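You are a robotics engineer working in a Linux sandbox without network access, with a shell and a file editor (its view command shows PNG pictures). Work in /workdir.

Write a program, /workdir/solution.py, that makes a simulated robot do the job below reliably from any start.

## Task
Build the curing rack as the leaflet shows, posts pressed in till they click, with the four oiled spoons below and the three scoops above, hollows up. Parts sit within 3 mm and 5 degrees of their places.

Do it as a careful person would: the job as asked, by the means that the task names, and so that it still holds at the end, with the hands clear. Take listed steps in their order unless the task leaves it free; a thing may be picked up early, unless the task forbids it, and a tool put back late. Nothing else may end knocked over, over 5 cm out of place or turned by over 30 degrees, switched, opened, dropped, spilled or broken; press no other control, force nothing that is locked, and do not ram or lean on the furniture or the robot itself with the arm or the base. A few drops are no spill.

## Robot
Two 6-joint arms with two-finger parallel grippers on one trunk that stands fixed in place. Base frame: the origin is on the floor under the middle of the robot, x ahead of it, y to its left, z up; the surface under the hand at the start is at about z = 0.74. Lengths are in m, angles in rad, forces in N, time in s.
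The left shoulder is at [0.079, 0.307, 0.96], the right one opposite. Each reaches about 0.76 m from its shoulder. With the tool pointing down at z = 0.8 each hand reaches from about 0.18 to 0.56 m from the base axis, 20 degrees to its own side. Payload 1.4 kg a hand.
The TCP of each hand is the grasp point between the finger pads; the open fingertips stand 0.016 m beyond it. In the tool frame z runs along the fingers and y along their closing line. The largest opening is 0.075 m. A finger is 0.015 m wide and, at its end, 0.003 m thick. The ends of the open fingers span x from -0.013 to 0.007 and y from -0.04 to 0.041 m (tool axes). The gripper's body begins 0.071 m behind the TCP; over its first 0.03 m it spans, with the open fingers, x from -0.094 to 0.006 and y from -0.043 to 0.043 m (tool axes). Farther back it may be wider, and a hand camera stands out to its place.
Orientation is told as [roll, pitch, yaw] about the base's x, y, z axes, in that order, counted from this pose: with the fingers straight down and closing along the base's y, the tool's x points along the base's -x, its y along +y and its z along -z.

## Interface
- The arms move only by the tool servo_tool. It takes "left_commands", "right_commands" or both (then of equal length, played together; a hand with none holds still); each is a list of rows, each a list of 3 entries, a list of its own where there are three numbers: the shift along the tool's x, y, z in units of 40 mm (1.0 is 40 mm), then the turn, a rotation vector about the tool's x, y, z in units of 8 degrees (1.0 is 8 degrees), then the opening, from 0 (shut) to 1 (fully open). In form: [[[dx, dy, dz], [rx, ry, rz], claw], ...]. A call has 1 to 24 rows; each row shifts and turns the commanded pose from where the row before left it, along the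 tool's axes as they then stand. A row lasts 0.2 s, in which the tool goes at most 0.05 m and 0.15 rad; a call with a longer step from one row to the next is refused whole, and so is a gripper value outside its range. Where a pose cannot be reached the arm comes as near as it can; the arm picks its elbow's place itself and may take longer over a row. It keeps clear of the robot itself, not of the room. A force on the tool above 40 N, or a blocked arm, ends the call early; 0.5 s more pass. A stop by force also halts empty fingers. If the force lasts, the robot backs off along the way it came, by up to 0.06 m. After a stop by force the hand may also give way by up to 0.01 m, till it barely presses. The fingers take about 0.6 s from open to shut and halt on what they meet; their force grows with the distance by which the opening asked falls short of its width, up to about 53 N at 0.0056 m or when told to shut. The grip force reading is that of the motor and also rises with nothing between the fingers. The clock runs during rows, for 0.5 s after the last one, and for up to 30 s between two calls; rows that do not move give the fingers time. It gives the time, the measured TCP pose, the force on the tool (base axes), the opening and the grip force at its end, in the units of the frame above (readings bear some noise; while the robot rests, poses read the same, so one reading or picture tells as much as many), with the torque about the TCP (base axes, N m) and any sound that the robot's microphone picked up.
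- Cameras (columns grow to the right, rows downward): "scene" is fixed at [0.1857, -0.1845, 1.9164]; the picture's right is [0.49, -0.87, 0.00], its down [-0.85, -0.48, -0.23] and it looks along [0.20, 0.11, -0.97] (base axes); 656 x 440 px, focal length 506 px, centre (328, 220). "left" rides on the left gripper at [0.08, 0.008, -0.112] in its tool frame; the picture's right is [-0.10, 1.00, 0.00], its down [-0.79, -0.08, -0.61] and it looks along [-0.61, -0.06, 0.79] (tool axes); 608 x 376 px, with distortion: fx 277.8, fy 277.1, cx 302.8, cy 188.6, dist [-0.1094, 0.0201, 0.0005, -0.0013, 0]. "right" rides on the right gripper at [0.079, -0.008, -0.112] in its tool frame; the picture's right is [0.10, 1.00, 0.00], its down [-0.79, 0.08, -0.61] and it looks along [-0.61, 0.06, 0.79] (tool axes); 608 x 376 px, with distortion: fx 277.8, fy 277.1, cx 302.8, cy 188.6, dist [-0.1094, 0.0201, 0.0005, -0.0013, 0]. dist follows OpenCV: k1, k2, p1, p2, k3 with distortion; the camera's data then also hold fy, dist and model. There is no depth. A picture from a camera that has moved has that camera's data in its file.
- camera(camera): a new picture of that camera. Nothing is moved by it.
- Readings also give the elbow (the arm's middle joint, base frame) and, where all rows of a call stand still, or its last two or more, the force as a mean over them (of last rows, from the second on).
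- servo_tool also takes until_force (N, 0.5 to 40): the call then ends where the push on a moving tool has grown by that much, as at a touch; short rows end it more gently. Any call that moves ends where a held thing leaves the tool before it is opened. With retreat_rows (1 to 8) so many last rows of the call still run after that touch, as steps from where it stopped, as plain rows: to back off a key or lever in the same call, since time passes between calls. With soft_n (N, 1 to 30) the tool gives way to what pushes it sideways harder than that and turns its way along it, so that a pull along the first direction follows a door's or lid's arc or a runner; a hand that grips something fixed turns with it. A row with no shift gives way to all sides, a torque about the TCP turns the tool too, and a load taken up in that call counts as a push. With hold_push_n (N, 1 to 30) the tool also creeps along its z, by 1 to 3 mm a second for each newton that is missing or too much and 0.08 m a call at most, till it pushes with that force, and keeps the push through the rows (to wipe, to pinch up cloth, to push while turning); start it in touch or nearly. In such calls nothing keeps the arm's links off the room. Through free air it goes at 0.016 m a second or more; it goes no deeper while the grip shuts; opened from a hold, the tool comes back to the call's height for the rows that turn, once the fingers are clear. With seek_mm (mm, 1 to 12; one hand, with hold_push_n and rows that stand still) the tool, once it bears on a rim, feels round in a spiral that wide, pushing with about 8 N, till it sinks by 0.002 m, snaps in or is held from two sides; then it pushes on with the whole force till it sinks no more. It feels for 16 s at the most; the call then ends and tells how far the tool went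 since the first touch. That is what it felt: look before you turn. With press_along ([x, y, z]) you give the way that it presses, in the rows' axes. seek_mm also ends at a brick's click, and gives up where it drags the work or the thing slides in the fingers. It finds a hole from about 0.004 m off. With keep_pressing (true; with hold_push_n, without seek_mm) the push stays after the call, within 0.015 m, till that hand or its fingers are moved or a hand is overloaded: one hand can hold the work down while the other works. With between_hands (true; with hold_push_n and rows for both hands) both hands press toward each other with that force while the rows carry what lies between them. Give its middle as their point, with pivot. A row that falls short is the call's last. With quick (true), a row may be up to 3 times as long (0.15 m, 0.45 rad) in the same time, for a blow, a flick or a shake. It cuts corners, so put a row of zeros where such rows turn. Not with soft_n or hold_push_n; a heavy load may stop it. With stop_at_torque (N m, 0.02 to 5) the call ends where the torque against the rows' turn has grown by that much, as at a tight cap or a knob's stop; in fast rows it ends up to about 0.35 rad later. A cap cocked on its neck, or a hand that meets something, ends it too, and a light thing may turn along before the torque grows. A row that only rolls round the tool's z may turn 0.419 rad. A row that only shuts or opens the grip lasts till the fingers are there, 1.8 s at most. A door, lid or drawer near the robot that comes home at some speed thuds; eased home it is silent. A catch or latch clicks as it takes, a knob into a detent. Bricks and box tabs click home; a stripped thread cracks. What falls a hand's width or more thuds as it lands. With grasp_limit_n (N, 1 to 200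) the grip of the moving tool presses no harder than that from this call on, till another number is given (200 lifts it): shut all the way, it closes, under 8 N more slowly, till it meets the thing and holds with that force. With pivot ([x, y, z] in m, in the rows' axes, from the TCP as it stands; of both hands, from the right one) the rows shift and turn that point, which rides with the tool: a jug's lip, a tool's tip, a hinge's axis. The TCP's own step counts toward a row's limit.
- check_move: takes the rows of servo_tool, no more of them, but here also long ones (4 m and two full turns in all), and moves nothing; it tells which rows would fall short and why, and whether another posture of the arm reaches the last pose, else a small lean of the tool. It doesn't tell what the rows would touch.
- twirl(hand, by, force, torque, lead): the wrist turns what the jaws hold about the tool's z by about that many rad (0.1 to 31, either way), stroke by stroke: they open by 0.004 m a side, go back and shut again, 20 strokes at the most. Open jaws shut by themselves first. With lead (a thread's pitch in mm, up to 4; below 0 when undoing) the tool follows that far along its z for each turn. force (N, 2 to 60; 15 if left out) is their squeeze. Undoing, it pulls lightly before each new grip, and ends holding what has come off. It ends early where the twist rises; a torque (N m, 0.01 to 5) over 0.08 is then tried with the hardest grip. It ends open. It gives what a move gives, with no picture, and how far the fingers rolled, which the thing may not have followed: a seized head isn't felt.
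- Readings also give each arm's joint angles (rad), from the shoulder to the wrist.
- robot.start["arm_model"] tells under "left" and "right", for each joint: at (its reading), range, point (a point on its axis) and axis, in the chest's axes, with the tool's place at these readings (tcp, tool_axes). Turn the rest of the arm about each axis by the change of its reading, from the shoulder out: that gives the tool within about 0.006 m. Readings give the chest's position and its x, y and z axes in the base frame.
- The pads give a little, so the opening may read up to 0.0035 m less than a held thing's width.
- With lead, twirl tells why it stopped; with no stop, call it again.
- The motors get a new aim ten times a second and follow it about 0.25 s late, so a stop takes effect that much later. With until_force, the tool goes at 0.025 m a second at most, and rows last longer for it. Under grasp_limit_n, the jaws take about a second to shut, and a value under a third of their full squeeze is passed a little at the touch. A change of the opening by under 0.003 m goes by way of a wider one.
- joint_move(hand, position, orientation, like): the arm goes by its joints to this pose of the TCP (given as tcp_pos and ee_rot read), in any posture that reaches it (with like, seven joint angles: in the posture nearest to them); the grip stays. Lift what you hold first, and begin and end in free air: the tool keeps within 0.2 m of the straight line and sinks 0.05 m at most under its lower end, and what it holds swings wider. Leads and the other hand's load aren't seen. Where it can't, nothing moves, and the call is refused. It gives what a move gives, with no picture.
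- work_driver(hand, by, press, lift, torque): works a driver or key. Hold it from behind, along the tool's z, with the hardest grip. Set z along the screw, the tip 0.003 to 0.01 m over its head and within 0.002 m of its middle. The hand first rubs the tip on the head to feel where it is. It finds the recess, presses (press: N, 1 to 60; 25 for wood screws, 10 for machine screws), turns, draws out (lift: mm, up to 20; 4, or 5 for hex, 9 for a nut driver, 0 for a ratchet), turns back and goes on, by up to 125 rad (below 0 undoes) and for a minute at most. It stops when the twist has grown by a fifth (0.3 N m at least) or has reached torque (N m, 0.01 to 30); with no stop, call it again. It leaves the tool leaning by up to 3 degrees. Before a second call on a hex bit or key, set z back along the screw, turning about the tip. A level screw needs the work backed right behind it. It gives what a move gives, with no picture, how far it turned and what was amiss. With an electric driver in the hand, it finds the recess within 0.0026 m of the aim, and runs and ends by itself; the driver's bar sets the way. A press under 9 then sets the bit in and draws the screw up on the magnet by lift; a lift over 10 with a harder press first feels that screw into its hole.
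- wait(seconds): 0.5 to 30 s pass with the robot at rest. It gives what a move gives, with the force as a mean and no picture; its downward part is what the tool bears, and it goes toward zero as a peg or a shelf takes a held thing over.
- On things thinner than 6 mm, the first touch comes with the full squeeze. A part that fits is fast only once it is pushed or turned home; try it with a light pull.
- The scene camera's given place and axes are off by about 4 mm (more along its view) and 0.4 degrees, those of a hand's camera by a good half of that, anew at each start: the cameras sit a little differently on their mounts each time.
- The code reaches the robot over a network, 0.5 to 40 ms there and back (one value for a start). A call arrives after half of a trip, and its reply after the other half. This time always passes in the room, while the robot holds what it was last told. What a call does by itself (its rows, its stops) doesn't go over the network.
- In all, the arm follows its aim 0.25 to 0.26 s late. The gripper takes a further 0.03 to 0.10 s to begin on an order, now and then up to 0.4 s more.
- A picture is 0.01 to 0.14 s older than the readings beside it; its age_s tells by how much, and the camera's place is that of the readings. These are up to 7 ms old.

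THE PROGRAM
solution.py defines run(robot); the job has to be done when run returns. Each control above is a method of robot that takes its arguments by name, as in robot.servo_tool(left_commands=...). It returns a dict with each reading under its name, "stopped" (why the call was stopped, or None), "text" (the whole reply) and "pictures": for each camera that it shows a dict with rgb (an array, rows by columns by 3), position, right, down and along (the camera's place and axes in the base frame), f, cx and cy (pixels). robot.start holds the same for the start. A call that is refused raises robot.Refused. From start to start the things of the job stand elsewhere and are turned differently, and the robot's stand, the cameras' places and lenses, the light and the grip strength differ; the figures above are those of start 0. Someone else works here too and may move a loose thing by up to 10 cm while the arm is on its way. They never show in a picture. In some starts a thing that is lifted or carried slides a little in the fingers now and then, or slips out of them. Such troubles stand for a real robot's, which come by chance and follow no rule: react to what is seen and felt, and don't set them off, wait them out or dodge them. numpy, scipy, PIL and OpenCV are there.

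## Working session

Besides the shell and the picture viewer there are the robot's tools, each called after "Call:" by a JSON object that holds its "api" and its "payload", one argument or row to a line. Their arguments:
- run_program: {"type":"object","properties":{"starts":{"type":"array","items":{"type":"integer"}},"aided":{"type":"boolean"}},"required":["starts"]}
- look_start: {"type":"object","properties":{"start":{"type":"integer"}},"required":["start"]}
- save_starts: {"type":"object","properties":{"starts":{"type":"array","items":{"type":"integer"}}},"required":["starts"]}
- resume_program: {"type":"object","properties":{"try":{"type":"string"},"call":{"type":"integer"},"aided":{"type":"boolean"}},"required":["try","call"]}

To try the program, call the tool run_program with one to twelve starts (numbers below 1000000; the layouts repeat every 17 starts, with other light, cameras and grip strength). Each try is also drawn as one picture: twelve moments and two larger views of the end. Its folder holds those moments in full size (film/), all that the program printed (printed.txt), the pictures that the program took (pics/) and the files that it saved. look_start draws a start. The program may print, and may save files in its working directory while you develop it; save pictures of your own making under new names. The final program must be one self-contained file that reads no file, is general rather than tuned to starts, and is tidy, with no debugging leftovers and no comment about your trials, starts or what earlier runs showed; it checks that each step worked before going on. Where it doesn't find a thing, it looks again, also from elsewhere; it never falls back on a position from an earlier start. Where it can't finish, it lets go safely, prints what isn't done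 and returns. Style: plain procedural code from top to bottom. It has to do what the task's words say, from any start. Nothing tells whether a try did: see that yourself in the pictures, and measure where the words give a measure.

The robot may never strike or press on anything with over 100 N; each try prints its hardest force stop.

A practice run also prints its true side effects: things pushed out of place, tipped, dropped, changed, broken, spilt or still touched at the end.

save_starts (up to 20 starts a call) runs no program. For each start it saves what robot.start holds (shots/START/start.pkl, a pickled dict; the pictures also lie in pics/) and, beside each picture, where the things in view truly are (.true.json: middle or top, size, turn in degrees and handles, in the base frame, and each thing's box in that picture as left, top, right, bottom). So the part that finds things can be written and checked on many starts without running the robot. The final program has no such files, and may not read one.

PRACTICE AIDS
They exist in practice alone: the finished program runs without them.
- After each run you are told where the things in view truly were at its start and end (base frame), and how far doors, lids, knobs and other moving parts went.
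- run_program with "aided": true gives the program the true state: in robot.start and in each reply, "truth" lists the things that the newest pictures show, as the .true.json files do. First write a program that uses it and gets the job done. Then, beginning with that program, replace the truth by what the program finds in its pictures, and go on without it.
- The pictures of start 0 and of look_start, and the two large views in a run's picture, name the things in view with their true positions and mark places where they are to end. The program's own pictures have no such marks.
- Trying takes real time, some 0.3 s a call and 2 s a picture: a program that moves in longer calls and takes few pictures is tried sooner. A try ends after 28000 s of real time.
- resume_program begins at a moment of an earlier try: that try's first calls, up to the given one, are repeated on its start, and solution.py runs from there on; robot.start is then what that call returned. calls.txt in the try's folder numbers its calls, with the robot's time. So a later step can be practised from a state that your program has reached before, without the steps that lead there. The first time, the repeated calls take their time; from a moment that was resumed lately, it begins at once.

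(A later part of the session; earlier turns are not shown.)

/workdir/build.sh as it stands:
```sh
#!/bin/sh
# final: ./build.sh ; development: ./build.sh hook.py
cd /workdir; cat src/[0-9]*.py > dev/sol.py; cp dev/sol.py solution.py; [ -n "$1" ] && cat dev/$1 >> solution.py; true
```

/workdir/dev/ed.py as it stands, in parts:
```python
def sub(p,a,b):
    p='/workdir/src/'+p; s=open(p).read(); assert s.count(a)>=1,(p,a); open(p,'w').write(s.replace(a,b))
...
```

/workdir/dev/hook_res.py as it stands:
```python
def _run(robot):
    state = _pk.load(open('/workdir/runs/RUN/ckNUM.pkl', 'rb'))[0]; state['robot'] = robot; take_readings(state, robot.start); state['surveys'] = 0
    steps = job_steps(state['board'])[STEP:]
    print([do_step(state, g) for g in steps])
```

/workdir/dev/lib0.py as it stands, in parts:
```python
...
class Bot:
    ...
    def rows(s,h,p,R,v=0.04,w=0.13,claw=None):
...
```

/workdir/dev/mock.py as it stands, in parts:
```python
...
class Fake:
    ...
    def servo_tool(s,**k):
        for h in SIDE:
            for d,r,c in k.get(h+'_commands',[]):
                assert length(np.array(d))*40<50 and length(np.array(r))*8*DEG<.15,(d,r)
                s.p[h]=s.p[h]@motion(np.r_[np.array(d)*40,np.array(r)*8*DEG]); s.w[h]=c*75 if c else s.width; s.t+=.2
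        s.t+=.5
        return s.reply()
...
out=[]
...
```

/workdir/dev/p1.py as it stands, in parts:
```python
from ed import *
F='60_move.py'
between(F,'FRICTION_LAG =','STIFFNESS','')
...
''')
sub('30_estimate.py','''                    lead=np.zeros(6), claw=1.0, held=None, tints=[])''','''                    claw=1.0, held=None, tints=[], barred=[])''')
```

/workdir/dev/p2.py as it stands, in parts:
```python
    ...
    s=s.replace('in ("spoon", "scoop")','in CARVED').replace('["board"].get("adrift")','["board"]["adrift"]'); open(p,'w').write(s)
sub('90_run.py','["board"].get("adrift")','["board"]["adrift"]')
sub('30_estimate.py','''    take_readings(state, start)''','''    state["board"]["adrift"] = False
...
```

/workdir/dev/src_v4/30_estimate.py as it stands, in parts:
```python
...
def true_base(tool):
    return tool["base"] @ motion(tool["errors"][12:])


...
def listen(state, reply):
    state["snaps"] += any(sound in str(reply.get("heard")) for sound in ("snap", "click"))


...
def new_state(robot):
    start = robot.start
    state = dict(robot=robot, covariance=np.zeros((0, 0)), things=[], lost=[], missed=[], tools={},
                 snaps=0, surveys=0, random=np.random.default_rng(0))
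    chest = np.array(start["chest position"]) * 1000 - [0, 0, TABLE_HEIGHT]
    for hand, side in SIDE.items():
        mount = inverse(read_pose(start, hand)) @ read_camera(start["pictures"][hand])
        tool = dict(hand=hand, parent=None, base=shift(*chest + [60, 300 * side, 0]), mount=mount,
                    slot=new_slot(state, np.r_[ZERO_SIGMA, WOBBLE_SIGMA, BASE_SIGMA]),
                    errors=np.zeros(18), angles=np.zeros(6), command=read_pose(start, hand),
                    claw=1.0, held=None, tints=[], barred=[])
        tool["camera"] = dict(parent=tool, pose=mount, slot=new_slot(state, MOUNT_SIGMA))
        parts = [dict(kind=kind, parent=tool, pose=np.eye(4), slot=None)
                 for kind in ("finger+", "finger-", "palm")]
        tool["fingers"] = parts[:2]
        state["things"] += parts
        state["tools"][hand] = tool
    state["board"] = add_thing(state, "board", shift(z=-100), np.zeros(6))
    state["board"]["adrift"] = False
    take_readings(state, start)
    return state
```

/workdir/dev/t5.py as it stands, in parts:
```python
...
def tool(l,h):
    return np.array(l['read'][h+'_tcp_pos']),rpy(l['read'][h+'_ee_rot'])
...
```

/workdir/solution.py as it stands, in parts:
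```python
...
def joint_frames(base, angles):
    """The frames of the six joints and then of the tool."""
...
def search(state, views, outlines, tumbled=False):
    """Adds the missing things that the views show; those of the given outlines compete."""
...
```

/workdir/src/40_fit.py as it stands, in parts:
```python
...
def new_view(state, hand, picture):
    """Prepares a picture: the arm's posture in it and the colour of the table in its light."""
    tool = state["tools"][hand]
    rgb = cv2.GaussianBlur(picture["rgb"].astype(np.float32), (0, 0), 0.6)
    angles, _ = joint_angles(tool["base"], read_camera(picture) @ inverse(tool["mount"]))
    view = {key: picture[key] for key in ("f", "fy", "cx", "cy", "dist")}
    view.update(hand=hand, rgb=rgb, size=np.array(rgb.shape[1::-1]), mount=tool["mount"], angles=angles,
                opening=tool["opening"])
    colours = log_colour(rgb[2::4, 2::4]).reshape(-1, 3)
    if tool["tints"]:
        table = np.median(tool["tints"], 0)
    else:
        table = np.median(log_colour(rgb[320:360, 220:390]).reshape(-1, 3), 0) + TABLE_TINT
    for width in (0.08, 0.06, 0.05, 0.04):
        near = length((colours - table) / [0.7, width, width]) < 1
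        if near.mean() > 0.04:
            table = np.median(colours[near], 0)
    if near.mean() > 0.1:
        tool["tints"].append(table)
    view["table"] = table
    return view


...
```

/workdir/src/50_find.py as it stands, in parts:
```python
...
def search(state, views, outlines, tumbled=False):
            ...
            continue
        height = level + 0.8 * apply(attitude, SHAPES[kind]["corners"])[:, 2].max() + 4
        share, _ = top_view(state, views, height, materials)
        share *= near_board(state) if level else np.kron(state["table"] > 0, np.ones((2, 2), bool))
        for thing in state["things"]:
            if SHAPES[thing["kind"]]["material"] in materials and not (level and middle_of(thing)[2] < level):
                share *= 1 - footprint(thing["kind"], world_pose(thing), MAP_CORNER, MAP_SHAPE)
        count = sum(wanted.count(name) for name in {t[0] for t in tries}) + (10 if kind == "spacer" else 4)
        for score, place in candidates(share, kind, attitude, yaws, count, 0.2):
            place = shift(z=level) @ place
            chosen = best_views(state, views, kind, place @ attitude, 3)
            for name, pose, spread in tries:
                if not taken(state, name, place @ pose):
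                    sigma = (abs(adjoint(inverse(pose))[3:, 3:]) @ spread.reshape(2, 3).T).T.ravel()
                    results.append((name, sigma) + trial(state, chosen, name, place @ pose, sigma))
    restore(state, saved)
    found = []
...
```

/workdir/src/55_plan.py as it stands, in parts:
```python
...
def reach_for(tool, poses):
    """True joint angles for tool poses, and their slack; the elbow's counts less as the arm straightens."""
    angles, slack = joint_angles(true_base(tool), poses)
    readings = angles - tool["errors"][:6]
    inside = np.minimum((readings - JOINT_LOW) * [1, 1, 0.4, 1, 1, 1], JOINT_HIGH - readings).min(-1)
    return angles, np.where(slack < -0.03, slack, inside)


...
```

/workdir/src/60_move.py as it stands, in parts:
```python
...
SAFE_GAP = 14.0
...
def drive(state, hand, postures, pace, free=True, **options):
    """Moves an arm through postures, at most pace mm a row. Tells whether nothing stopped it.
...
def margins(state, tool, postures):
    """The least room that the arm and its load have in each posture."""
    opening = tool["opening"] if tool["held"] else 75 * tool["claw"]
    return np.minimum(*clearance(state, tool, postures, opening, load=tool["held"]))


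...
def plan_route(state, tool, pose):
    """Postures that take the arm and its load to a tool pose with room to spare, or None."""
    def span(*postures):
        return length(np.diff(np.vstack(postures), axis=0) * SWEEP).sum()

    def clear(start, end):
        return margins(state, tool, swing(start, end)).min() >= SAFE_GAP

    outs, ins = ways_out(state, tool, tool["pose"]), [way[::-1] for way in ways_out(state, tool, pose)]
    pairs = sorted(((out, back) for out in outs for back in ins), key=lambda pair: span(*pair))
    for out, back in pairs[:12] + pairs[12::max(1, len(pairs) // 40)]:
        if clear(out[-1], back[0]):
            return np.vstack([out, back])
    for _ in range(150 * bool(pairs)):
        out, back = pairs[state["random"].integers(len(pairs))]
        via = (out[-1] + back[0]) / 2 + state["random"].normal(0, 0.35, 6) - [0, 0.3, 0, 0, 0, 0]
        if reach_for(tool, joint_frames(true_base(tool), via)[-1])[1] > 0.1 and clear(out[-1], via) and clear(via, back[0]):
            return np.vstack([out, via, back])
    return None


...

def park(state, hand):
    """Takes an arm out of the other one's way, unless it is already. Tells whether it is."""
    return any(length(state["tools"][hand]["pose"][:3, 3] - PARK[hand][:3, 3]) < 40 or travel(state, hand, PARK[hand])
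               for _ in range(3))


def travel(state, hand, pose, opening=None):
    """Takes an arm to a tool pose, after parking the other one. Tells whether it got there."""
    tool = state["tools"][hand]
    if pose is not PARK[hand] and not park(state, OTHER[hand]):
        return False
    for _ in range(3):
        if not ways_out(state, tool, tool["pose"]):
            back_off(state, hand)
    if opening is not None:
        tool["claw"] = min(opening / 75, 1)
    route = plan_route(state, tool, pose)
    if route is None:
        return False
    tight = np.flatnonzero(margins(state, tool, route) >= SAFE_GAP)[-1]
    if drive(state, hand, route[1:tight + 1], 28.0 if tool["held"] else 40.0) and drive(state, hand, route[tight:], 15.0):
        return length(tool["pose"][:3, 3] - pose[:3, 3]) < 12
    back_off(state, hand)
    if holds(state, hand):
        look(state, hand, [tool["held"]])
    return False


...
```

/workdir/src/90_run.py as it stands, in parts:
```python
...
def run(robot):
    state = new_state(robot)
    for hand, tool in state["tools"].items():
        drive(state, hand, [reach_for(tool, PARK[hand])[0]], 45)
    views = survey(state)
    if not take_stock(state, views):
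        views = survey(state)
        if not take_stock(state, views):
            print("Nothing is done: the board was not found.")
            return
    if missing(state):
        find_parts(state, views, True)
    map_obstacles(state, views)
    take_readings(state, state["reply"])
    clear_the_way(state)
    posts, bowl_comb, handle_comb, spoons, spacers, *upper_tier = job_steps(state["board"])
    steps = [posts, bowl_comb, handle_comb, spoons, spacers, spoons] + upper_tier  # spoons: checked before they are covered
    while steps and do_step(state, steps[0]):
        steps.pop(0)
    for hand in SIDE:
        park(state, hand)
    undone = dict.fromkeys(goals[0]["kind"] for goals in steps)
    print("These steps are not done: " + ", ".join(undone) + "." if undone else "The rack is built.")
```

```bash
cd /workdir; cat src/55_plan.py
```

```text
# ---------------------------------------------------------------- planning
#
# Arms and what they carry are covered with balls (x, y, z, radius), other things with boxes.

def finger_balls():
    levels = np.array(FINGER)[::-1]
    balls = []
    for z in (14.1, 9, 4, -2, -9, -17, -26, -36, -47, -58):
        front, back, inner, outer = [np.interp(z, levels[:, 0], column) for column in levels[:, 1:].T]
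        radius = (outer - inner) / 2
        count = int((back - front - 2 * radius) / max(7, 1.4 * radius)) + 2
        balls += [(x, inner + radius, z, radius) for x in np.linspace(front + radius, back - radius, count)]
    return np.array(balls)


def thing_balls(kind):
    shape = SHAPES[kind]
    cells = np.unique((shape["points"] // 9).astype(int), axis=0, return_index=True)[1]
    return np.c_[shape["points"][cells], np.ones(len(cells))]


FINGER_BALLS = finger_balls()
BODY_BALLS = np.array([(x, y, z, 15) for x in (-82, -57, -31, -6) for y in (-31, -10, 10, 31) for z in (-74, -92)]
                      + [(-44, 0, -115, 35), (-44, 0, -145, 37), (-44, 0, -170, 42), (85, 0, -119, 25),
                         (60, 0, -128, 16), (35, 0, -132, 16), (10, 0, -132, 16)], float)
FOREARM_BALLS = np.array([(-60, 0, z, 42) for z in (65, 125, 185, 245)], float)
GUARD_BALLS = np.array([(-84, 48, -66, 31), (-84, -48, -66, 31), (-5, 52, -57, 28), (-5, -52, -57, 28),
                        (0, 40, 10, 23), (0, -40, 10, 23), (85, 0, -127, 34), (-44, 0, -179, 56)], float)
TRUNK_BOXES = np.array([((-300, -427, -300), (152, 427, 117)), ((-300, -345, 0), (105, 345, 260))], float)
LOAD_BALLS = {kind: thing_balls(kind) for kind in STOCK}
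AMPLE = 30.0
REGRIP_COST = 12
NECK_WIDTHS = {"spoon": 20, "scoop": 23}  # the fingers meet the shoulders of the bowl
RIM_WIDTH = 5
STEADY_ELBOW = 1.0


def room(state, points, radii, ignore):
    """How far balls keep from things and obstacles, and how far they keep above table and board.

    The hands come from above, so what overhangs also bars the space beneath it.
    """
    flat, radii = points.reshape(-1, 3), np.broadcast_to(radii, points.shape[:-1]).ravel()
    field = state["field"]
    cells = np.clip(((flat - np.r_[MAP_CORNER, 0]) / FIELD_CELL + 0.5).astype(int), 0, np.array(field.shape) - 1)
    gap, floor = field[tuple(cells.T)] - radii, flat[:, 2] - radii
    columns, reach = np.ascontiguousarray(flat.T), radii + AMPLE
    for thing in state["things"]:
        if any(thing is other or thing["parent"] is other for other in ignore):
            continue
        pose, boxes = world_pose(thing), SHAPES[thing["kind"]]["boxes"]
        corners = apply(pose, block(boxes[:, 0].min(0), boxes[:, 1].max(0)))
        near = np.flatnonzero(columns[2] - reach < corners[:, 2].max())
        for axis in (1, 0):
            values = columns[axis, near]
            near = near[(values + reach[near] > corners[:, axis].min()) & (values - reach[near] < corners[:, axis].max())]
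        if thing["kind"] == "board":
            over = depth_in("board", pose, flat[near] * [1, 1, 0] + [0, 0, 9]) < radii[near] + 3
            floor[near] -= BOARD_TOP * over
        elif len(near):
            raised = np.maximum(flat[near], [-np.inf, -np.inf, 0 if in_hand(thing) else corners[:, 2].min()])
            gap[near] = np.minimum(gap[near], depth_in(thing["kind"], pose, raised) - radii[near])
    return np.minimum(gap, AMPLE).reshape(points.shape[:-1]).min(-1), floor.reshape(points.shape[:-1]).min(-1)


def room_from_trunk(tool, angles):
    """How far a hand is from where the robot stops it to keep it clear of its own trunk."""
    poses = joint_frames(tool["base"], angles - tool["errors"][:6])[-1]
    return (box_distance(TRUNK_BOXES, apply(poses, GUARD_BALLS[:, :3])) - GUARD_BALLS[:, 3]).min(-1) - 6


def clearance(state, tool, angles, opening, ignore=(), load=None):
    """The room that an arm has in each of the postures (true angles), with its load if one is given."""
    frames = joint_frames(true_base(tool), angles)
    groups = [(frames[6] @ shift(y=side * opening / 2), FINGER_BALLS * [1, side, 1, 1]) for side in (1, -1)]
    groups += [(frames[6], BODY_BALLS), (frames[2], FOREARM_BALLS)]
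    if load is not None:
        groups.append((frames[6] @ load["pose"], LOAD_BALLS[load["kind"]]))
    points = np.concatenate([apply(frame, balls[:, :3]) for frame, balls in groups], -2)
    gap, floor = room(state, points, np.concatenate([balls[:, 3] for _, balls in groups]), (tool,) + tuple(ignore))
    return np.minimum(gap, room_from_trunk(tool, angles)), floor


def reach_for(tool, poses):
    """True joint angles for tool poses, and their slack; the elbow's counts less as the arm straightens."""
    angles, slack = joint_angles(true_base(tool), poses)
    readings = angles - tool["errors"][:6]
    inside = np.minimum((readings - JOINT_LOW) * [1, 1, 0.4, 1, 1, 1], JOINT_HIGH - readings).min(-1)
    return angles, np.where(slack < -0.03, slack, inside)


def strain(tool, poses, rise):
    """The cost of standing at tool poses and of rising from there; infinite where out of reach."""
    angles, slack = reach_for(tool, poses)
    slack = np.minimum(slack, reach_for(tool, shift(z=rise) @ poses)[1] + 0.02)
    cost = 60 * np.maximum(0.25 - slack, 0) ** 2 + 4 * (1 + poses[..., 2, 2]) + 0.1 * angles[..., 5] ** 2
    for place in tool["barred"]:
        cost = cost + 40 * (length(poses[..., :3, 3] - place) < 50)
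    return angles, np.where(slack > 0.05, cost, np.inf)


def rate(state, tool, poses, rise, opening, ignore=(), sunk=0.0):
    """The cost of tool poses with their strain and the room that they leave once the other arm is parked."""
    angles, cost = strain(tool, poses, rise)
    ignore += (state["tools"][OTHER[tool["hand"]]],)
    flat, opening = cost.reshape(-1), np.broadcast_to(opening, cost.shape).ravel()
    usable = np.flatnonzero(flat < np.inf)
    for i in range(0, len(usable), 400):
        chunk = usable[i:i + 400]
        gap, floor = clearance(state, tool, angles.reshape(-1, 6)[chunk], opening[chunk], ignore)
        flat[chunk] += np.where((gap > 1.2) & (floor > 0.3 - sunk), 0.2 * np.maximum(7 - gap, 0) ** 2, np.inf)
    return flat.reshape(cost.shape)


def closing_width(kind, poses, nearest, margin=0.0):
    """The opening at which the fingers meet a thing, of their length from tool z = nearest on."""
    levels = np.array(FINGER)[::-1]
    x, y, z = np.moveaxis(apply(inverse(poses), SHAPES[kind]["points"][::1 + 4 * (margin > 0)]), -1, 0)
    front, back, inner = [np.interp(z, levels[:, 0], column) for column in levels[:, 1:4].T]
    between = (x > front - margin) & (x < back + margin) & (z > nearest) & (z < levels[-1, 0] + margin)
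    return 2 * (abs(y) - inner).max(-1, where=between, initial=0)


def grip_table(kind):
    """The ways to hold a kind of thing: tool poses in its axes, with costs, widths and symmetries.

    Pinches are x and z, the level that the fingertips go down to (for a post: how far past its axis) and the cost.
    """
    tilts, yaws, spins = (-25, -12, 0, 10, 20, 30, 38, 45), (0,), (0, 180)
    if kind == "post":
        tilts, spins = (-10, 0, 10, 20, 30, 40, 50, 65, 80, 95), range(0, 360, 15)
        pinches = [(0, z, tip, cost + extra) for z, cost in ((45, 2), (62, 0.5), (76, 0), (88, 0.5))
                   for tip, extra in ((10, 0), (3, 6))]
    elif kind == "spacer":
        pinches, spins = [(0, 14, 3, 0), (0, 18, 10, 1.5)], range(0, 360, 15)
    elif kind in COMBS:
        tilts += (-40, -35, -30, 50)
        pinches = [(x, 9, 2, (x / 35) ** 2) for x in range(-100, 101, 10)]
    else:
        places, middle = {"spoon": ((-72, -56, -40, -25, -12, -1, 5, 11), 5),
                          "scoop": ((-45, -35, -26, -18, -11), -10)}[kind]
        pinches = [(x, 6, tip, cost + ((x - middle) / 28) ** 2) for x in places for tip, cost in ((-3, 0), (1.3, 1))]
        yaws, spins = (0, 180), (0,)
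    grips = []
    for x, z, tip, cost in pinches:
        for yaw, tilt in zip(*grid(yaws, tilts)):
            depth = tip if kind == "post" else (z - tip - 5 * abs(np.sin(tilt * DEG))) / np.cos(tilt * DEG)
            pose = aim(x, 0, z, yaw, tilt) @ shift(-1, 0, depth - FINGER[0][0])
            width = closing_width(kind, pose, 3)
            if closing_width(kind, pose, -60) < width + 1.5:
                grips.append((pose, shift(x, 0, z), cost, max(width, NECK_WIDTHS.get(kind, 0))))
    poses, centres, costs, widths = map(np.array, zip(*grips))
    return dict(poses=poses, centres=centres, costs=costs, widths=widths, spins=turn(2, np.array(spins) * DEG))


def pinch_table(kind):
    """The places at which a thing can be pinched: middle, the directions across which it is held, width and cost.

    The directions are given as the matrix that projects onto them.
    """
    sideways, upways, round_about = np.diag((0, 1, 0)), np.diag((0, 0, 1)), np.diag((1, 1, 0))
    if kind == "post":
        pinches = [((0, 0, z), round_about, 12, 0) for z in (45, 62, 76)]
    elif kind == "spacer":
        pinches = [((0, 0, 13), round_about, 24, 0), ((0, 0, 13), upways, 26, 6)]
    elif kind in COMBS:
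        pinches = [((x, 0, 10), axes, 22, (x / 35) ** 2) for x in range(-100, 101, 25) for axes in (sideways, upways)]
    else:
        handle, bowl = {
            "spoon": (((-70, 5), (-45, 5), (-20, 5), (5, 6)), [((57, 0, 7), sideways, 41, 5)]),
            "scoop": (((-45, 6), (-33, 6), (-22, 7), (-13, 8.5)),
                      [((30, 0, 12), round_about, 54, 8), ((30, 0, 17), round_about, 54, 14)])}[kind]
        pinches = [((x, 0, z), axes, 18, cost + ((x + 5) / 35) ** 2)
                   for x, z in handle for axes, cost in ((sideways, 0), (upways, 2))] + bowl
    if kind == "scoop":
        for x, y, _ in turn(2, np.arange(-90, 91, 30) * DEG)[:, :3, 0]:
            normal = unit(np.array([x, y, -0.44]))
            pinches.append(((30 + 24.5 * x, 22 * y, 20), np.outer(normal, normal), RIM_WIDTH, 3))
    return [np.array(column, float) for column in zip(*pinches)]


PARTS = ("post", "spacer") + CARVED + COMBS
GRIPS = {kind: grip_table(kind) for kind in PARTS}
PINCHES = {kind: pinch_table(kind) for kind in PARTS}


def squared(pose, choice, share=1.0):
    """The pose in the tool that a thing takes as the fingers shut on it and turn it square, or by a share of that."""
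    across = pose[:3, :3] @ unit(choice["axes"] @ pose[1, :3])
    axis = np.cross(across, [0, 1, 0])
    point = apply(pose, choice["pinch"][None])[0]
    turned = motion(np.r_[0, 0, 0, share * unit(axis) * np.arcsin(min(length(axis), 1))])
    return shift(point[0], 0, point[2]) @ turned @ shift(*-point) @ pose


def setbacks(state, poses):
    """The cost of tool poses like those with which a thing was missed before."""
    return 6 * sum((length(poses[..., :3, 3] - missed[:3, 3]) < 14)
                   & ((poses[..., :3, :3] * missed[:3, :3]).sum((-1, -2)) > 2.88) for missed in state["missed"])


def pick_choices(state, hand, thing):
    """For each way to hold a thing: the cost of picking it up, and how it is done."""
    kind, pose = thing["kind"], world_pose(thing)
    grips, tool = GRIPS[kind], state["tools"][hand]
    poses = pose @ grips["spins"] @ grips["poses"][:, None]
    best, picks = np.full(len(poses), np.inf), [None] * len(poses)
    for spare, extra in ((8, 0), (5, 2)):
        opening = grips["widths"].max() + 2 * spare
        costs = rate(state, tool, poses, 60, opening) + (grips["costs"] + extra)[:, None] + setbacks(state, poses)
        for i in np.flatnonzero(costs.min(1) < best):
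            best[i] = costs[i].min()
            picks[i] = dict(hand=hand, thing=thing, grip=inverse(pose) @ poses[i, costs[i].argmin()], skew=0,
                            pinch=grips["centres"][i, :3, 3], axes=np.diag((kind in ("post", "spacer"), 1, 0)),
                            opening=opening, widths=(0.6 * grips["widths"][i], grips["widths"][i] + 6))
    return best + state["random"].uniform(0, 2 * thing["failures"], len(best)), picks


def awkward_picks(state, hand, thing):
    """The best ways to get hold of a thing that lies badly: the fingers come at any angle and turn it as they shut."""
    kind, pose, tool, random = thing["kind"], world_pose(thing), state["tools"][hand], state["random"]
    x, y, _ = middle_of(thing) - tool["base"][:3, 3]
    picks = []
    for attempt in range(10):
        points, axes, widths, costs = [column[:, None].repeat(2000, 1).reshape((-1,) + column.shape[1:])
                                       for column in PINCHES[kind]]
        pitch, lean, roll, bite = random.uniform([-15, -50, -115, 4], [58, 50, 115, 10], (len(costs), 4)).T
        poses = aim(*apply(pose, points).T, np.arctan2(y, x) / DEG, pitch) @ turn(0, lean * DEG) @ turn(2, roll * DEG)
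        poses = poses @ shift(-1, 0, bite - FINGER[0][0])
        skews = np.arccos(np.minimum(length((axes @ pose[:3, :3].T @ poses[:, :3, 1:2])[..., 0]), 1)) / DEG
        shallow = 10 - bite + widths / 3 * np.sin(skews * DEG)
        usable = (skews < 45) & ((widths > RIM_WIDTH) | (poses[:, :3, 2] @ pose[:3, 2] < -0.4))
        costs = np.where(usable, 2 + costs + (skews / 16) ** 2 + (shallow / 3) ** 2, np.inf) + setbacks(state, poses)
        guess = costs + strain(tool, poses, 60)[1] + random.uniform(0, 3 * attempt, len(costs))
        best = np.argsort(guess)[:min(np.isfinite(guess).sum(), 500)]
        if not len(best):
            continue
        grips = inverse(pose) @ poses[best]
        spans = np.maximum(closing_width(kind, grips, -60, 2), NECK_WIDTHS.get(kind, 0))
        spans[widths[best] == RIM_WIDTH] = RIM_WIDTH + 2
        total = costs[best] + rate(state, tool, poses[best], 60, spans + 12, (thing,))
        total += np.maximum(spans - widths[best] - 5, 0) / 2
        body = depth_in(kind, pose, apply(poses[best], BODY_BALLS[:, :3])) - BODY_BALLS[:, 3]
        for k in np.flatnonzero((total < np.inf) & (spans < 63) & (body.min(1) > 3)):
            picks.append(dict(hand=hand, thing=thing, grip=grips[k], skew=skews[best[k]], pinch=points[best[k]],
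                              axes=axes[best[k]], opening=spans[k] + 12, cost=total[k],
                              widths=(0.4 * widths[best[k]], spans[k] + 5)))
        if len(picks) > 200:
            break
    return sorted(picks, key=lambda choice: choice["cost"])[:60]


def put_poses(kind, goal, grips):
    """The tool poses, for each grip and each symmetry, that leave a thing at goal."""
    return goal[..., None, None, :, :] @ GRIPS[kind]["spins"] @ grips[:, None]


def put_costs(state, hand, thing, goal, grips, sunk=0.0, width=None):
    """For each grip and symmetry the cost of putting a thing at a goal."""
    kind, tool = thing["kind"], state["tools"][hand]
    poses = put_poses(kind, goal_pose(goal), grips)
    if width is None:
        width = tool["opening"] if tool["held"] is thing and len(grips) == 1 else GRIPS[kind]["widths"].max()
    costs = rate(state, tool, poses, goal["entry"] + 15, width + 7, (thing,), sunk)
    angles = reach_for(tool, poses)[0]
    if goal["parent"]:
        costs = costs + 60 * np.maximum(STEADY_ELBOW - angles[..., 2], 0) ** 2
    if goal.get("press"):
        frames = joint_frames(true_base(tool), angles)
        for joint in (3, 4):
            arm = goal_pose(goal)[:3, 3] - frames[joint][..., :3, 3]
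            costs = costs + (np.cross(frames[joint][..., :3, JOINT_AXES[joint]], arm)[..., 2] / 50) ** 2
    return costs


def goal_pose(goal):
    return goal["pose"] if goal["parent"] is None else world_pose(goal["parent"]) @ goal["pose"]


def with_rack(state, count=None):
    """The state as it will be once the first so many steps of the leaflet are done."""
    return dict(state, things=state["things"] + sum(job_steps(state["board"])[:count], []))


def table_spots(state, thing):
    """Goals on the table at which a thing has room around it, also once the rack stands. A post lies there."""
    kind = thing["kind"]
    turns = [0] if kind == "spacer" else range(0, 180, 15) if kind in COMBS else range(0, 360, 30)
    x, y, yaw = grid(np.arange(230, 560, 25), np.arange(-400, 401, 30), turns)
    level = resting(kind, turn(1, 90 * DEG * (kind == "post")))
    poses = shift(x, y) @ turn(2, yaw * DEG) @ level
    points = apply(poses, block(SHAPES[kind]["low"], SHAPES[kind]["high"]))
    cells = np.clip(((points[..., :2] - MAP_CORNER) / FIELD_CELL[0]).astype(int), 0, np.array(state["table"].shape) - 1)
    poses = poses[(state["table"][cells[..., 0], cells[..., 1]] > 15).all(1)]
    for stride in (8, 1):
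        balls = LOAD_BALLS[kind][::stride, :3]
        gap, floor = room(with_rack(state), apply(poses, balls), 14.0, (thing,) + tuple(state["tools"].values()))
        poses = poses[(gap > 0) & (floor > apply(level, balls)[:, 2].min() - 14.5)]
    return [dict(kind=kind, parent=None, pose=pose, entry=0, threaded=False) for pose in poses]


def free_spots(state, thing, goal):
    """Goals at which a thing can be left for a while: a post also in a hole, a comb also between the posts."""
    kind, board = thing["kind"], state["board"]
    if kind == "post" and not thing["tumbled"]:
        spots = [dict(goal, pose=shift(u, v, POST_SEAT), press=False) for u, v in POST_SPOTS]
        return [spot for spot in spots if occupant(state, spot, 15) is None]
    spots = table_spots(state, thing)
    if kind in COMBS and not thing["doubtful"] and not any(t["parent"] is board for t in things_of(state, "spoon")):
        spots += [dict(goal, pose=shift(u, 0, BOARD_TOP), entry=25, threaded=False) for u in (-50, 0, 50)]
    return spots


def plan_set_down(state, hand, thing, grip, width, count=16000):
    """The cost of the best spot on the table for a thing held in a grip, and that spot.

    If the grip doesn't let it down level, it is leant so that it tips the right way up when it is let go.
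    """
    kind, random = thing["kind"], state["random"]
    spots = np.array([spot["pose"] for spot in table_spots(state, thing)] or [shift(z=-1000)])
    level = spots[random.integers(len(spots), size=count)]
    roll = random.choice([0, 0, 15, 30, 45, 60, 75, 90, 135, 180], count) * random.choice([-1, 1], count)
    pitch = random.choice([0, 0, 0, 0, 20, -20, 45, -45], count)
    poses = level @ turn(1, pitch * DEG) @ turn(0, roll * DEG) @ random.choice(GRIPS[kind]["spins"], count)
    corners, middle = SHAPES[kind]["corners"][::3], np.r_[(SHAPES[kind]["low"] + SHAPES[kind]["high"]) / 2, 1]
    lift = random.choice([0, 0, 0, 6, 14], count)
    poses = shift(z=lift - apply(poses, corners)[..., 2].min(1)) @ poses
    fall = ((poses - level) @ middle)[:, 2]
    costs = rate(with_rack(state), state["tools"][hand], poses @ grip, 50, width + 10, (thing,), 2)
    costs += (roll / 15) ** 2 + fall / 3
    best = costs.argmin()
    return costs[best], dict(kind=kind, parent=None, pose=poses[best], entry=0, threaded=False,
                             leant=bool(roll[best] or pitch[best] or lift[best]))


def occupant(state, goal, within):
    """The thing of a goal's kind that stands about there, if any."""
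    for thing in things_of(state, goal["kind"]):
        if length(world_pose(thing)[:3, 3] - goal_pose(goal)[:3, 3]) < within and not in_hand(thing):
            return thing
    return None


def plan_stopover(state, thing, goal, ways):
    """The best place to put a thing down so that a new grip reaches its goal.

    Ways are (hand, grips, their costs) for the first leg. Gives (cost, way, grip's index, spot).
    """
    kind, grips = thing["kind"], GRIPS[thing["kind"]]
    last = {hand: put_costs(state, hand, thing, goal, grips["poses"]).min(1) + grips["costs"] for hand in SIDE}
    spots = free_spots(state, thing, goal)
    spots = [spots[i] for i in state["random"].permutation(len(spots))[:500]]

    def shortlist(grip_poses, costs, count):
        chosen = np.argsort(costs)[:count]
        chosen = chosen[costs[chosen] < np.inf]
        return grip_poses[chosen], costs[chosen], chosen

    def rough(hand, grip_poses, costs):
        grip_poses, costs, _ = shortlist(grip_poses, costs, 60 // len(grips["spins"]) + 2)
        poses = put_poses(kind, np.array([goal_pose(spot) for spot in spots]), grip_poses)
        return (strain(state["tools"][hand], poses, 40)[1] + costs[:, None]).min((1, 2), initial=np.inf)

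    def fine(hand, spot, grip_poses, costs, sunk):
        grip_poses, costs, chosen = shortlist(grip_poses, costs, 60)
        if not len(chosen):
            return np.inf, None
        costs = costs + put_costs(state, hand, thing, spot, grip_poses, sunk).min(1)
        return costs.min(), chosen[costs.argmin()]

    if not spots:
        return np.inf, None, None, None
    if kind in CARVED:
        tips = apply(grips["poses"], FINGER_BALLS[:3, :3])[..., 2].min(1)
        last = {hand: np.where(tips > 1, costs, np.inf) for hand, costs in last.items()}
        ways = [(hand, poses, np.where((len(poses) == 1) | (apply(poses, FINGER_BALLS[:3, :3])[..., 2].min(1) > 1),
                                       costs, np.inf)) for hand, poses, costs in ways]
    guess = np.min([rough(*way) for way in ways], 0) + np.min([rough(h, grips["poses"], last[h]) for h in SIDE], 0)
    best = (np.inf, None, None, None)
    for count, i in enumerate(np.argsort(guess)[:40]):
        if guess[i] >= best[0] or count > 10 and best[0] < np.inf:
            break
        onward = min(fine(hand, dict(spots[i], entry=50), grips["poses"], last[hand], 0)[0] for hand in SIDE)
        for way in ways * int(onward < best[0]):
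            cost, index = fine(way[0], spots[i], way[1], way[2], 4 * (len(way[1]) == 1))
            if cost + onward < best[0]:
                best = (cost + onward, way, index, spots[i])
    return best


def by_the_bowl(choice):
    """Whether a pick holds a spoon or scoop by its bowl, which is too unsure a grip to lay it on the rack."""
    return choice["thing"]["kind"] in CARVED and choice["pinch"][0] > 15


def plan_awkward(state, thing, goal, last_leg):
    """The best awkward pick of a thing, with the cost of getting it on to its goal; None if there is none."""
    picks = []
    for hand in SIDE:
        found = awkward_picks(state, hand, thing)
        if found:
            grips = np.array([inverse(squared(inverse(choice["grip"]), choice)) for choice in found])
            widths = closing_width(thing["kind"], grips, -60, 0.1)[:, None]
            direct = put_costs(state, hand, thing, goal, grips, width=widths).min(1)
            direct[[by_the_bowl(choice) for choice in found]] = np.inf
            righting = np.maximum(np.arccos(-grips[:, 2, 2].clip(-1, 1)) / DEG - 60, 0) * (thing["kind"] != "post")
            onward = np.minimum(direct, REGRIP_COST + 4 + last_leg + (righting / 20) ** 2)
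            picks += [dict(choice, cost=choice["cost"] + cost) for choice, cost in zip(found, onward)]
    return min(picks, key=lambda choice: choice["cost"], default=None)


def plan_fetch(state, things, goals):
    """Chooses a thing for the first goal, with an eye on the later ones, and how to pick it up."""
    grips = GRIPS[goals[0]["kind"]]["poses"]
    puts = [{hand: put_costs(state, hand, things[0], goal, grips).min(1) for hand in SIDE} for goal in goals]
    choices = [{hand: pick_choices(state, hand, thing) for hand in SIDE} for thing in things]
    easiest = [min(picks[hand][0].min() for hand in SIDE) for picks in choices]
    direct = np.array([[min(min((picks[hand][0] + put[hand]).min() for hand in SIDE), least + 25, 100)
                        for picks, least in zip(choices, easiest)] for put in puts])
    rows, columns = linear_sum_assignment(direct)
    last_leg = min(puts[0][hand].min() for hand in SIDE)
    for j in sorted(range(len(things)), key=lambda j: (j not in columns[rows == 0], direct[0, j])):
        picks = choices[j]
        cost, hand = min(((picks[hand][0] + puts[0][hand]).min(), hand) for hand in SIDE)
        choice = picks[hand][1][(picks[hand][0] + puts[0][hand]).argmin()]
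        if cost > REGRIP_COST + 4 and easiest[j] < np.inf:
            detour, way, index, _ = plan_stopover(state, things[j], goals[0], [(h, grips, picks[h][0]) for h in SIDE])
            if detour + REGRIP_COST < cost:
                cost, choice = detour + REGRIP_COST, picks[way[0]][1][index]
        awkward = plan_awkward(state, things[j], goals[0], last_leg) if easiest[j] > 6 or cost == np.inf else None
        if awkward and awkward["cost"] < cost:
            return awkward
        if cost < np.inf:
            return dict(choice, cost=cost)
    return None


def easiest_pick(state, thing):
    """The cost of the easiest way to pick a thing up, and that way; None if there is none."""
    ways = [way for hand in SIDE for way in zip(*pick_choices(state, hand, thing))]
    if min(cost for cost, _ in ways) > 10:
        ways += [(choice["cost"], choice) for hand in SIDE for choice in awkward_picks(state, hand, thing)]
    return min(ways, key=lambda way: way[0])


def job_steps(board):
    """The leaflet's steps as lists of goals. Entry is the height over its place at which a part engages."""
    def goals(kind, poses, entry):
        return [dict(kind=kind, parent=board, pose=pose, entry=entry, press=kind == "post",
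                     threaded=kind not in CARVED)
                for pose in poses]

    post_top, lengthwise = POST_SEAT + POST_LENGTH, turn(2, 90 * DEG)
    spots = sorted(POST_SPOTS, key=lambda spot: spot[0])
    return [goals("post", [shift(u, v, POST_SEAT) for u, v in spots], BOARD_TOP - POST_SEAT),
            goals("spoon bowl comb", [shift(0, 39, 18)], post_top - 18),
            goals("spoon handle comb", [shift(0, -39, 18)], post_top - 18),
            goals("spoon", [shift(u, -17.5, 32) @ lengthwise for u in SPOON_SPOTS[::-1]], 9),
            goals("spacer", [shift(u, v, 40) for u, v in spots], post_top - 40),
            goals("scoop bowl comb", [shift(0, 39, 66)], post_top - 66),
            goals("scoop handle comb", [shift(0, -39, 66)], post_top - 66),
            goals("scoop", [shift(u, 9.5, 80) @ lengthwise for u in SCOOP_SPOTS[::-1]], 9)]
```

```bash
cd /workdir/runs; cat */printed.txt | grep HEARD | sed 's/.*HEARD//' | sed 's/[0-9.]\+/N/g' | sort | uniq -c | sort -rn | head -20; grep -l -i 'HEARD.*pop' */printed.txt; for d in 02[13]_*; do echo -n "$(grep -c 'HEARD.*snap' $d/printed.txt) "; done; cat ../dev/res.sh; sed -n 80,200p ../dev/hook.py | grep -n 'def run' 
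```

```text
0 0 0 0 0 0 0 0 0 0 0 0 0 0 0 0 0 0 0 0 0 0 0 0 #!/bin/sh
# res.sh RUN CALL STEP
cd /workdir; ./build.sh hook.py; sed "s/RUN/$1/; s/NUM/$2/; s/STEP/$3/" dev/hook_res.py >> solution.py
36:def run(robot):
```

```bash
cd /workdir/runs; ls 023_start136 | head -30 | tr '\n' ' '; sed -n 110,130p ../dev/hook.py; cat ../dev/hook_res.py
```

```text
calls.txt ck123.pkl ck164.pkl ck203.pkl ck256.pkl ck268.pkl ck302.pkl ck341.pkl ck346.pkl ck386.pkl ck423.pkl ck457.pkl ck506.pkl ck535.pkl ck562.pkl ck59.pkl ck593.pkl ck633.pkl ck677.pkl ck718.pkl ck761.pkl ck798.pkl ck842.pkl ck888.pkl film film.png lk log.pkl pics printed.txt def _(f, posts):
    r = f(posts)
    if posts: _say('  leans', *[lean(p) for p in posts], len(r))
    return r
_run = run
def run(robot):
    cv2.setNumThreads(1); _os.makedirs('lk', exist_ok=True); _N['f'] = open('trace.txt', 'w')
    try: _run(_Rec(robot))
    except Exception: _say(_tb.format_exc()); print(_tb.format_exc()[-150:])
    print('cpu', round(_tm.process_time()), 'calls', _N['calls'], 'looks', _N['looks'])
def _run(robot):
    state = _pk.load(open('/workdir/runs/RUN/ckNUM.pkl', 'rb'))[0]; state['robot'] = robot; take_readings(state, robot.start); state['surveys'] = 0
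    steps = job_steps(state['board'])[STEP:]
    print([do_step(state, g) for g in steps])
```

```bash
cd /workdir/runs; cat */trace.txt | grep HEARD | sed 's/.*HEARD//' | sed 's/[0-9.]\+/N/g' | sort | uniq -c | sort -rn | head -20; grep -l -i 'HEARD.*pop' */trace.txt; for d in 02[13]_*; do echo -n "$(grep -c 'HEARD.*snap' $d/trace.txt) "; done; for f in $(grep -l -i 'HEARD.*pop' */trace.txt); do grep -B8 -A3 -i 'HEARD.*pop' $f | cut -c1-170|head -30; done
```

```text
    299  snap
      3  thud
      2  pop
      1  thud, thud, thud
      1  pop, thud
      1  pop, pop
010_start55/trace.txt
010_start57/trace.txt
4 4 4 4 4 4 4 4 4 4 4 4 4 4 4 4 4 4 4 4 4 4 4 4 [598 1002s]    STOPPED stopped in row 5 (right hand): the force on the tool passed its limit at 42 N (the readings are from after the stop); the commanded pose is now the
[598 1002s]   travel right [306.  -96.1  33.6] False err [-6.5 -5.8 16.3]
[598 1002s]  put False scoop bowl comb table [ 305. -100.    0.] off [31.8  2.8] 
[600 1006s]   travel right [306.  -96.1  33.6] False err [-7.4 -7.5 12.3]
[600 1006s]  put False scoop bowl comb table [ 305. -100.    0.] off [28.8  3.3] 
[602 1011s]   travel right [306.  -96.1  33.6] False err [-7.  -7.3  9.7]
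[602 1011s]  put False scoop bowl comb table [ 305. -100.    0.] off [26.2  3.2] 
[603 1017s]    STOPPED stopped in row 22 (right hand): the force on the tool passed its limit at 49 N (the readings are from after the stop); the commanded pose is now th
[603 1017s]    HEARD pop
[603 1017s]   travel right [ 383.6 -372.    33.6] False err [35.  41.1 52.4]
[603 1017s]  put False scoop bowl comb table [ 380. -370.    0.] off [87.5 19.1] 
[604 1020s]    STOPPED stopped in row 7 (right hand): the force on the tool passed its limit at 53 N (the readings are from after the stop); the commanded pose is now the
--
[854 1547s]   travel right [ 480. -320.  280.] True err [-0.2  0.8  4.2]
[855 1547s]   look right tool [ 0.  -0.7 -0.1  0.1 -0.   0.1]
[857 1552s]   travel right [ 400. -380.  280.] True err [ 0.   0.7 -1.6]
[858 1552s]   look right tool [ 0.2  0.3 -0.1 -0.1  0.  -0. ]
[860 1557s]   travel right [ 400. -380.  280.] True err [-1.   0.9  0.5]
[861 1557s]   look right tool [-0.2 -0.1  0.   0.  -0.  -0. ]
[861 1557s] IDENTIFY 19 [] -> []
[861 1557s] PLAN scoop bowl comb [ 0. 39. 66.] right at [ 491.5 -460.2   17.1] tilt 45 pinch [-40.   0.   9.] w 22.0 cost 4.7 direct 
[862 1572s]    HEARD pop, pop
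[864 1574s]   travel right [ 491.5 -460.2   52. ] True err [ 1.8 -0.5  1. ]
[865 1574s]   look right tool [-0.6 -0.5 -0.4  0.1 -0.  -0.1] scoop bowl comb [-0.  0. -0. -0. -0.  0.]
[866 1576s]     slide [ 491.5 -460.2   47. ] err [-0.  -0.8  0.5] [ 0.  -0.1  0. ] F [-5.2  4.6  3.2]
--
[927 1697s]   travel right [ 400. -380.  280.] True err [0.3 1.1 0.3]
[928 1697s]   look right tool [ 0.3 -0.2  0.   0.   0.1 -0. ]
[930 1702s]   travel right [ 400. -380.  280.] True err [-1.1  0.3 -1.4]
[931 1702s]   look right tool [ 0.  -0.6  0.3  0.1 -0.  -0.1]
[450 718s]  engage True
[451 721s]    STOPPED stopped in row 8 (left hand): the force on the tool changed by as much as was asked; the commanded pose now lies on the row's line, as far along as 
[451 721s]     slide [441.6  33.9  35.8] err [ 4.7 -9.5 47.5] [-0.4 -1.3  0. ] F [-10.3   5.5  -4.7]
[452 721s]   look left tool [-1.9 -1.4  0.3  0.1 -0.1  0.2] spoon handle comb [-0. -0.  0. -0.  0. -0.] board [-0.8  0.5 -0.  -0.  -0.   0. ]
[452 721s]    feel 50.8 of 87 [12.6  3.2 47.7  0.4 -1.5 -0.2]
[453 723s]     slide [446.3  24.4  86.3] err [-1.5  0.6  0.4] [ 0.4  0.2 -0. ] F [ 1.  -0.8 -4.6]
[454 726s]     slide [446.3  24.4 138. ] err [-5.1  4.2 -4.8] [ 1.6  1.3 -0.4] F [  0.7  -0.8 -10.1]
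[454 726s]  put False spoon handle comb board [  0. -39.  18.] off [97.7  1.2] 
[455 730s]    HEARD pop, thud
[456 731s]   travel left [329.5  -8.1  31.4] True err [ 1.7 -1.8 -0.4]
[457 731s]   look left tool [ 0.1  0.8 -0.6 -0.1 -0.   0. ] spoon handle comb [-2.6 -0.1  2.  -0.2  6.4  0.1] board [ 0.5 -8.5 -0.   0.   0.  -2.6]
[458 734s]     slide [329.7  -8.9  19.4] err [ 0.6  2.4 -1.2] [-0.5  0.6 -0.1] F [ 3.1 -5.   1.2]
```

```bash
cd /workdir; cp -r src dev/src_v5; cd dev; python3 - <<'E'
from ed import *
sub('55_plan.py','''            values = columns[axis, near]
            near = near[(values + reach[near] > corners[:, axis].min()) & (values - reach[near] < corners[:, axis].max())]
''','''            values, extent = columns[axis, near], corners[:, axis]
            near = near[(values + reach[near] > extent.min()) & (values - reach[near] < extent.max())]
''')
sub('60_move.py','''        if reach_for(tool, joint_frames(true_base(tool), via)[-1])[1] > 0.1 and clear(out[-1], via) and clear(via, back[0]):
''','''        slack = reach_for(tool, joint_frames(true_base(tool), via)[-1])[1]
        if slack > 0.1 and clear(out[-1], via) and clear(via, back[0]):
''')
sub('60_move.py','''    tight = np.flatnonzero(margins(state, tool, route) >= SAFE_GAP)[-1]
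    if drive(state, hand, route[1:tight + 1], 28.0 if tool["held"] else 40.0) and drive(state, hand, route[tight:], 15.0):
''','''    tight, pace = np.flatnonzero(margins(state, tool, route) >= SAFE_GAP)[-1], 28.0 if tool["held"] else 40.0
    if drive(state, hand, route[1:tight + 1], pace) and drive(state, hand, route[tight:], 15.0):
''')
sub('60_move.py','''    tool = state["tools"][hand]
    for i in range(0, len(rows), 24):
        reply = state["robot"].servo_tool(**{hand + "_commands": rows[i:i + 24]}, **options)
''','''    robot, tool = state["robot"], state["tools"][hand]
    for i in range(0, len(rows), 24):
        try:
            reply = robot.servo_tool(**{hand + "_commands": rows[i:i + 24]}, **options)
        except robot.Refused:
            reply = dict(state["reply"], stopped="refused", text="", heard=None)
''')
sub('30_estimate.py','''    state["snaps"] += any(sound in str(reply.get("heard")) for sound in ("snap", "click"))
''','''    """Counts the sounds of posts going home and of posts coming loose."""
    heard = str(reply.get("heard"))
    state["snaps"] += "snap" in heard or "click" in heard
    state["pops"] += heard.count("pop")
''')
sub('30_estimate.py','snaps=0, surveys=0','snaps=0, pops=0, surveys=0')
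sub('90_run.py','''    steps = [posts, bowl_comb, handle_comb, spoons, spacers, spoons] + upper_tier  # spoons: checked before they are covered
''','''    # The spoons come twice, so that they are checked once more before the upper tier covers them.
    steps = [posts, bowl_comb, handle_comb, spoons, spacers, spoons] + upper_tier
''')
sub('90_run.py','''        park(state, hand)
    undone =''','''        park(state, hand)
    if state["snaps"] - state["pops"] < len(posts):
        steps.insert(0, posts)
    undone =''')
E
cd ..; ./build.sh; awk 'length>120' solution.py; cat src/40_fit.py | sed -n 1,60p; cd dev; time python3 mock.py 006_start34 007_start44 2>&1 | tail -8 | cut -c1-300
```

```text
# ---------------------------------------------------------------- fitting outlines to pictures
#
# Colours are (brightness, redness, blueness) as logarithms, relative to the table's colour.
# For each material: the colour of a level face, that of an upright one, and their spread.

LOOKS = np.array([
    [(0.00, 0.00, 0.00), (0.00, 0.00, 0.00), (0.28, 0.05, 0.05)],
    [(0.24, 0.42, -0.29), (-0.55, 0.42, -0.34), (0.25, 0.07, 0.08)],
    [(0.45, 0.37, -0.14), (-0.45, 0.41, -0.22), (0.28, 0.07, 0.07)],
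    [(0.50, 0.37, -0.15), (-0.05, 0.45, -0.25), (0.30, 0.08, 0.08)],
    [(0.61, 0.24, -0.08), (0.00, 0.30, -0.20), (0.28, 0.07, 0.10)],
    [(0.30, 0.31, -0.22), (0.10, 0.31, -0.22), (0.25, 0.06, 0.14)],
    [(-0.22, 0.31, -0.01), (-1.05, 0.32, -0.12), (0.33, 0.10, 0.07)],
    [(-0.70, 0.49, -0.35), (-0.70, 0.49, -0.35), (0.45, 0.15, 0.18)],
    [(-1.40, 0.43, -0.11), (-1.40, 0.43, -0.11), (0.55, 0.14, 0.10)],
    [(0.70, 0.17, 0.07), (0.60, 0.17, 0.07), (0.30, 0.07, 0.08)],
    [(-0.55, 0.18, 0.06), (-0.75, 0.19, 0.05), (0.30, 0.06, 0.06)],
    [(-0.55, 0.18, 0.06), (-0.75, 0.19, 0.05), (0.30, 0.06, 0.06)]])
TABLE_TINT = np.array([0.8, -0.18, -0.09])
VIEW_SIGMA = np.array([0.15, 0.15, 0.15, 0.08 * DEG, 0.08 * DEG, 0.08 * DEG])
SWELL_SIGMA = 0.5
UNEVENNESS = {"spoon": 0.6, "scoop": 0.9}


def log_colour(rgb):
    logs = np.log(np.maximum(rgb, 0) + np.float32(5))
    return np.stack([logs.mean(-1), logs[..., 0] - logs[..., 1], logs[..., 2] - logs[..., 1]], -1)


def plain_colour(colour):
    green = colour[..., 0] - (colour[..., 1] + colour[..., 2]) / 3
    return np.exp(np.stack([green + colour[..., 1], green, green + colour[..., 2]], -1)) - 5


def project(view, points):
    """Pixels of points in the camera's axes; those outside the lens's field land far off."""
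    depth = np.maximum(points[..., 2], 1)
    x, y = points[..., 0] / depth, points[..., 1] / depth
    k1, k2, p1, p2, k3 = view["dist"]
    r = np.minimum(x * x + y * y, 3)
    scale = 1 + r * (k1 + r * (k2 + r * k3))
    u = x * scale + 2 * p1 * x * y + p2 * (r + 2 * x * x)
    v = y * scale + p1 * (r + 2 * y * y) + 2 * p2 * x * y
    pixels = np.stack([view["f"] * u + view["cx"], view["fy"] * v + view["cy"]], -1)
    return np.where(((r < 3) & (depth > 1))[..., None], pixels, -1000).astype(np.float32)


def in_picture(view, pixels, border):
    return ((pixels > border) & (pixels < view["size"] - 1 - border)).all(-1)


def sample(image, pixels):
    return cv2.remap(image, pixels[..., 0], pixels[..., 1], cv2.INTER_LINEAR, borderMode=cv2.BORDER_REPLICATE)


def new_view(state, hand, picture):
    """Prepares a picture: the arm's posture in it and the colour of the table in its light."""
    tool = state["tools"][hand]
    rgb = cv2.GaussianBlur(picture["rgb"].astype(np.float32), (0, 0), 0.6)
    angles, _ = joint_angles(tool["base"], read_camera(picture) @ inverse(tool["mount"]))
    return call(state, hand, rows + [STILL + [tool["claw"]]], **options)
  File "/workdir/dev/sol.py", line 1665, in call
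    listen(state, reply)
    ~~~~~~^^^^^^^^^^^^^^
  File "/workdir/dev/sol.py", line 450, in listen
    state["pops"] += heard.count("pop")
    ~~~~~^^^^^^^^
KeyError: 'pops'
real	0m5.412s
user	0m5.155s
sys	0m0.158s
```

```bash
cd /workdir; python3 - <<'E'
import ast,re
s=open('solution.py').read(); t=ast.parse(s)
names=[n.name for n in t.body if isinstance(n,ast.FunctionDef)]
for n in t.body:
    if isinstance(n,ast.Assign):
        for x in ast.walk(n.targets[0]):
            if isinstance(x,ast.Name): names.append(x.id)
loads=[x.id for x in ast.walk(t) if isinstance(x,ast.Name) and isinstance(x.ctx,ast.Load)]
print('unused globals',[n for n in names if n not in loads], 'dups',[n for n in set(names) if names.count(n)>1])
for f in ast.walk(t):
    if isinstance(f,ast.FunctionDef):
        st={x.id for x in ast.walk(f) if isinstance(x,ast.Name) and isinstance(x.ctx,ast.Store)}|{a.arg for a in f.args.args}
        ld={x.id for x in ast.walk(f) if isinstance(x,ast.Name) and isinstance(x.ctx,ast.Load)}
        u=st-ld-{'_'}
        if u: print(f.name,u)
print(re.findall(r'\b(?:trial|start|earlier|debug|open\()\w*',s).__len__(), [l.strip() for l in s.split('\n') if re.search(r'trial|earlier|debug|open\(',l)])
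E
```

```text
unused globals ['run', 'FLAT_SIGMA'] dups []
search {'score'}
48 ['def trial(state, views, kind, pose, sigma):', 'results.append((name, sigma) + trial(state, chosen, name, place @ pose, sigma))', '"""Fits things to earlier views."""', 'results.append((trial(state, chosen, "post", pose, SEAT_SIGMA)[0], stand, seat))', 'if all(length(spot - earlier) > 80 for earlier in spots[:i]):']
```

```bash
cd /workdir; sed -i '/^FLAT_SIGMA/d' src/30_estimate.py; sed -i 's/for score, place in candidates/for _, place in candidates/; s/\btrial(/try_pose(/' src/50_find.py; grep -n "trial" dev/hook.py dev/mock.py; grep -n "state" dev/mock.py | head; ./build.sh; awk 'length>120' solution.py
```

```text
3:    def __init__(s,state):
4:        s.st=state; s.p={h:joint_frames(T['base'],T['angles'])[-1] for h,T in state['tools'].items()}; s.w=dict(left=75,right=75); s.t=0; s.width=12
22:sol.look=lambda state,hand,focus=():[t.update(seen=True) for t in focus]
23:sol.press=lambda state,*a:state.update(snaps=state['snaps']+1); sol.look_for=lambda *a:None
25:def _(f,state,things,goals,*a):
26:    p=f(state,things,goals,*a)
31:def _(f,state,tool,pose):
32:    r=f(state,tool,pose)
33:    if r is None: out.append(f"NOROUTE{tool['hand'][0]}{tool['pose'][:3,3].round()}{pose[:3,3].round()}{len(ways_out(state,tool,tool['pose']))},{len(ways_out(state,tool,pose))}")
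36:def _(f,state,p):
```

```bash
cd /workdir/dev; sed -i '4s/s.st=state;/s.st=state; state.setdefault("pops",0);/' mock.py; grep -q Refused mock.py || sed -i '3s/^/    Refused=ValueError\n/' mock.py; time python3 mock.py 006_start34 007_start44 2>&1 | tail -8 | cut -c1-400
```

```text
34 19s sim 696s [484. -71.] [] | pos:r6 pos:r1 pos:r0 pos:r0 spo:r2 spo:r0 spo:r4 spo:l2 spo:l1 spo:l2 spa:l8s7 spa:l0 spa:r0 spa:r0 sco:r1 sco:r0 sco:l22s3 > R sco:r2 sco:l2 sco:l6s17 OK
44 20s sim 697s [474.  63.] [] | pos:l13 pos:r8 pos:r1 pos:r0 spo:l3 spo:r10s11 spo:l2 spo:l0 spo:l0 spo:l1 spa:l0 spa:l0 spa:r2 spa:r0 sco:r3 sco:r1 sco:l2 sco:l1 sco:l1 OK
real	0m39.367s
user	0m39.099s
sys	0m0.226s
```

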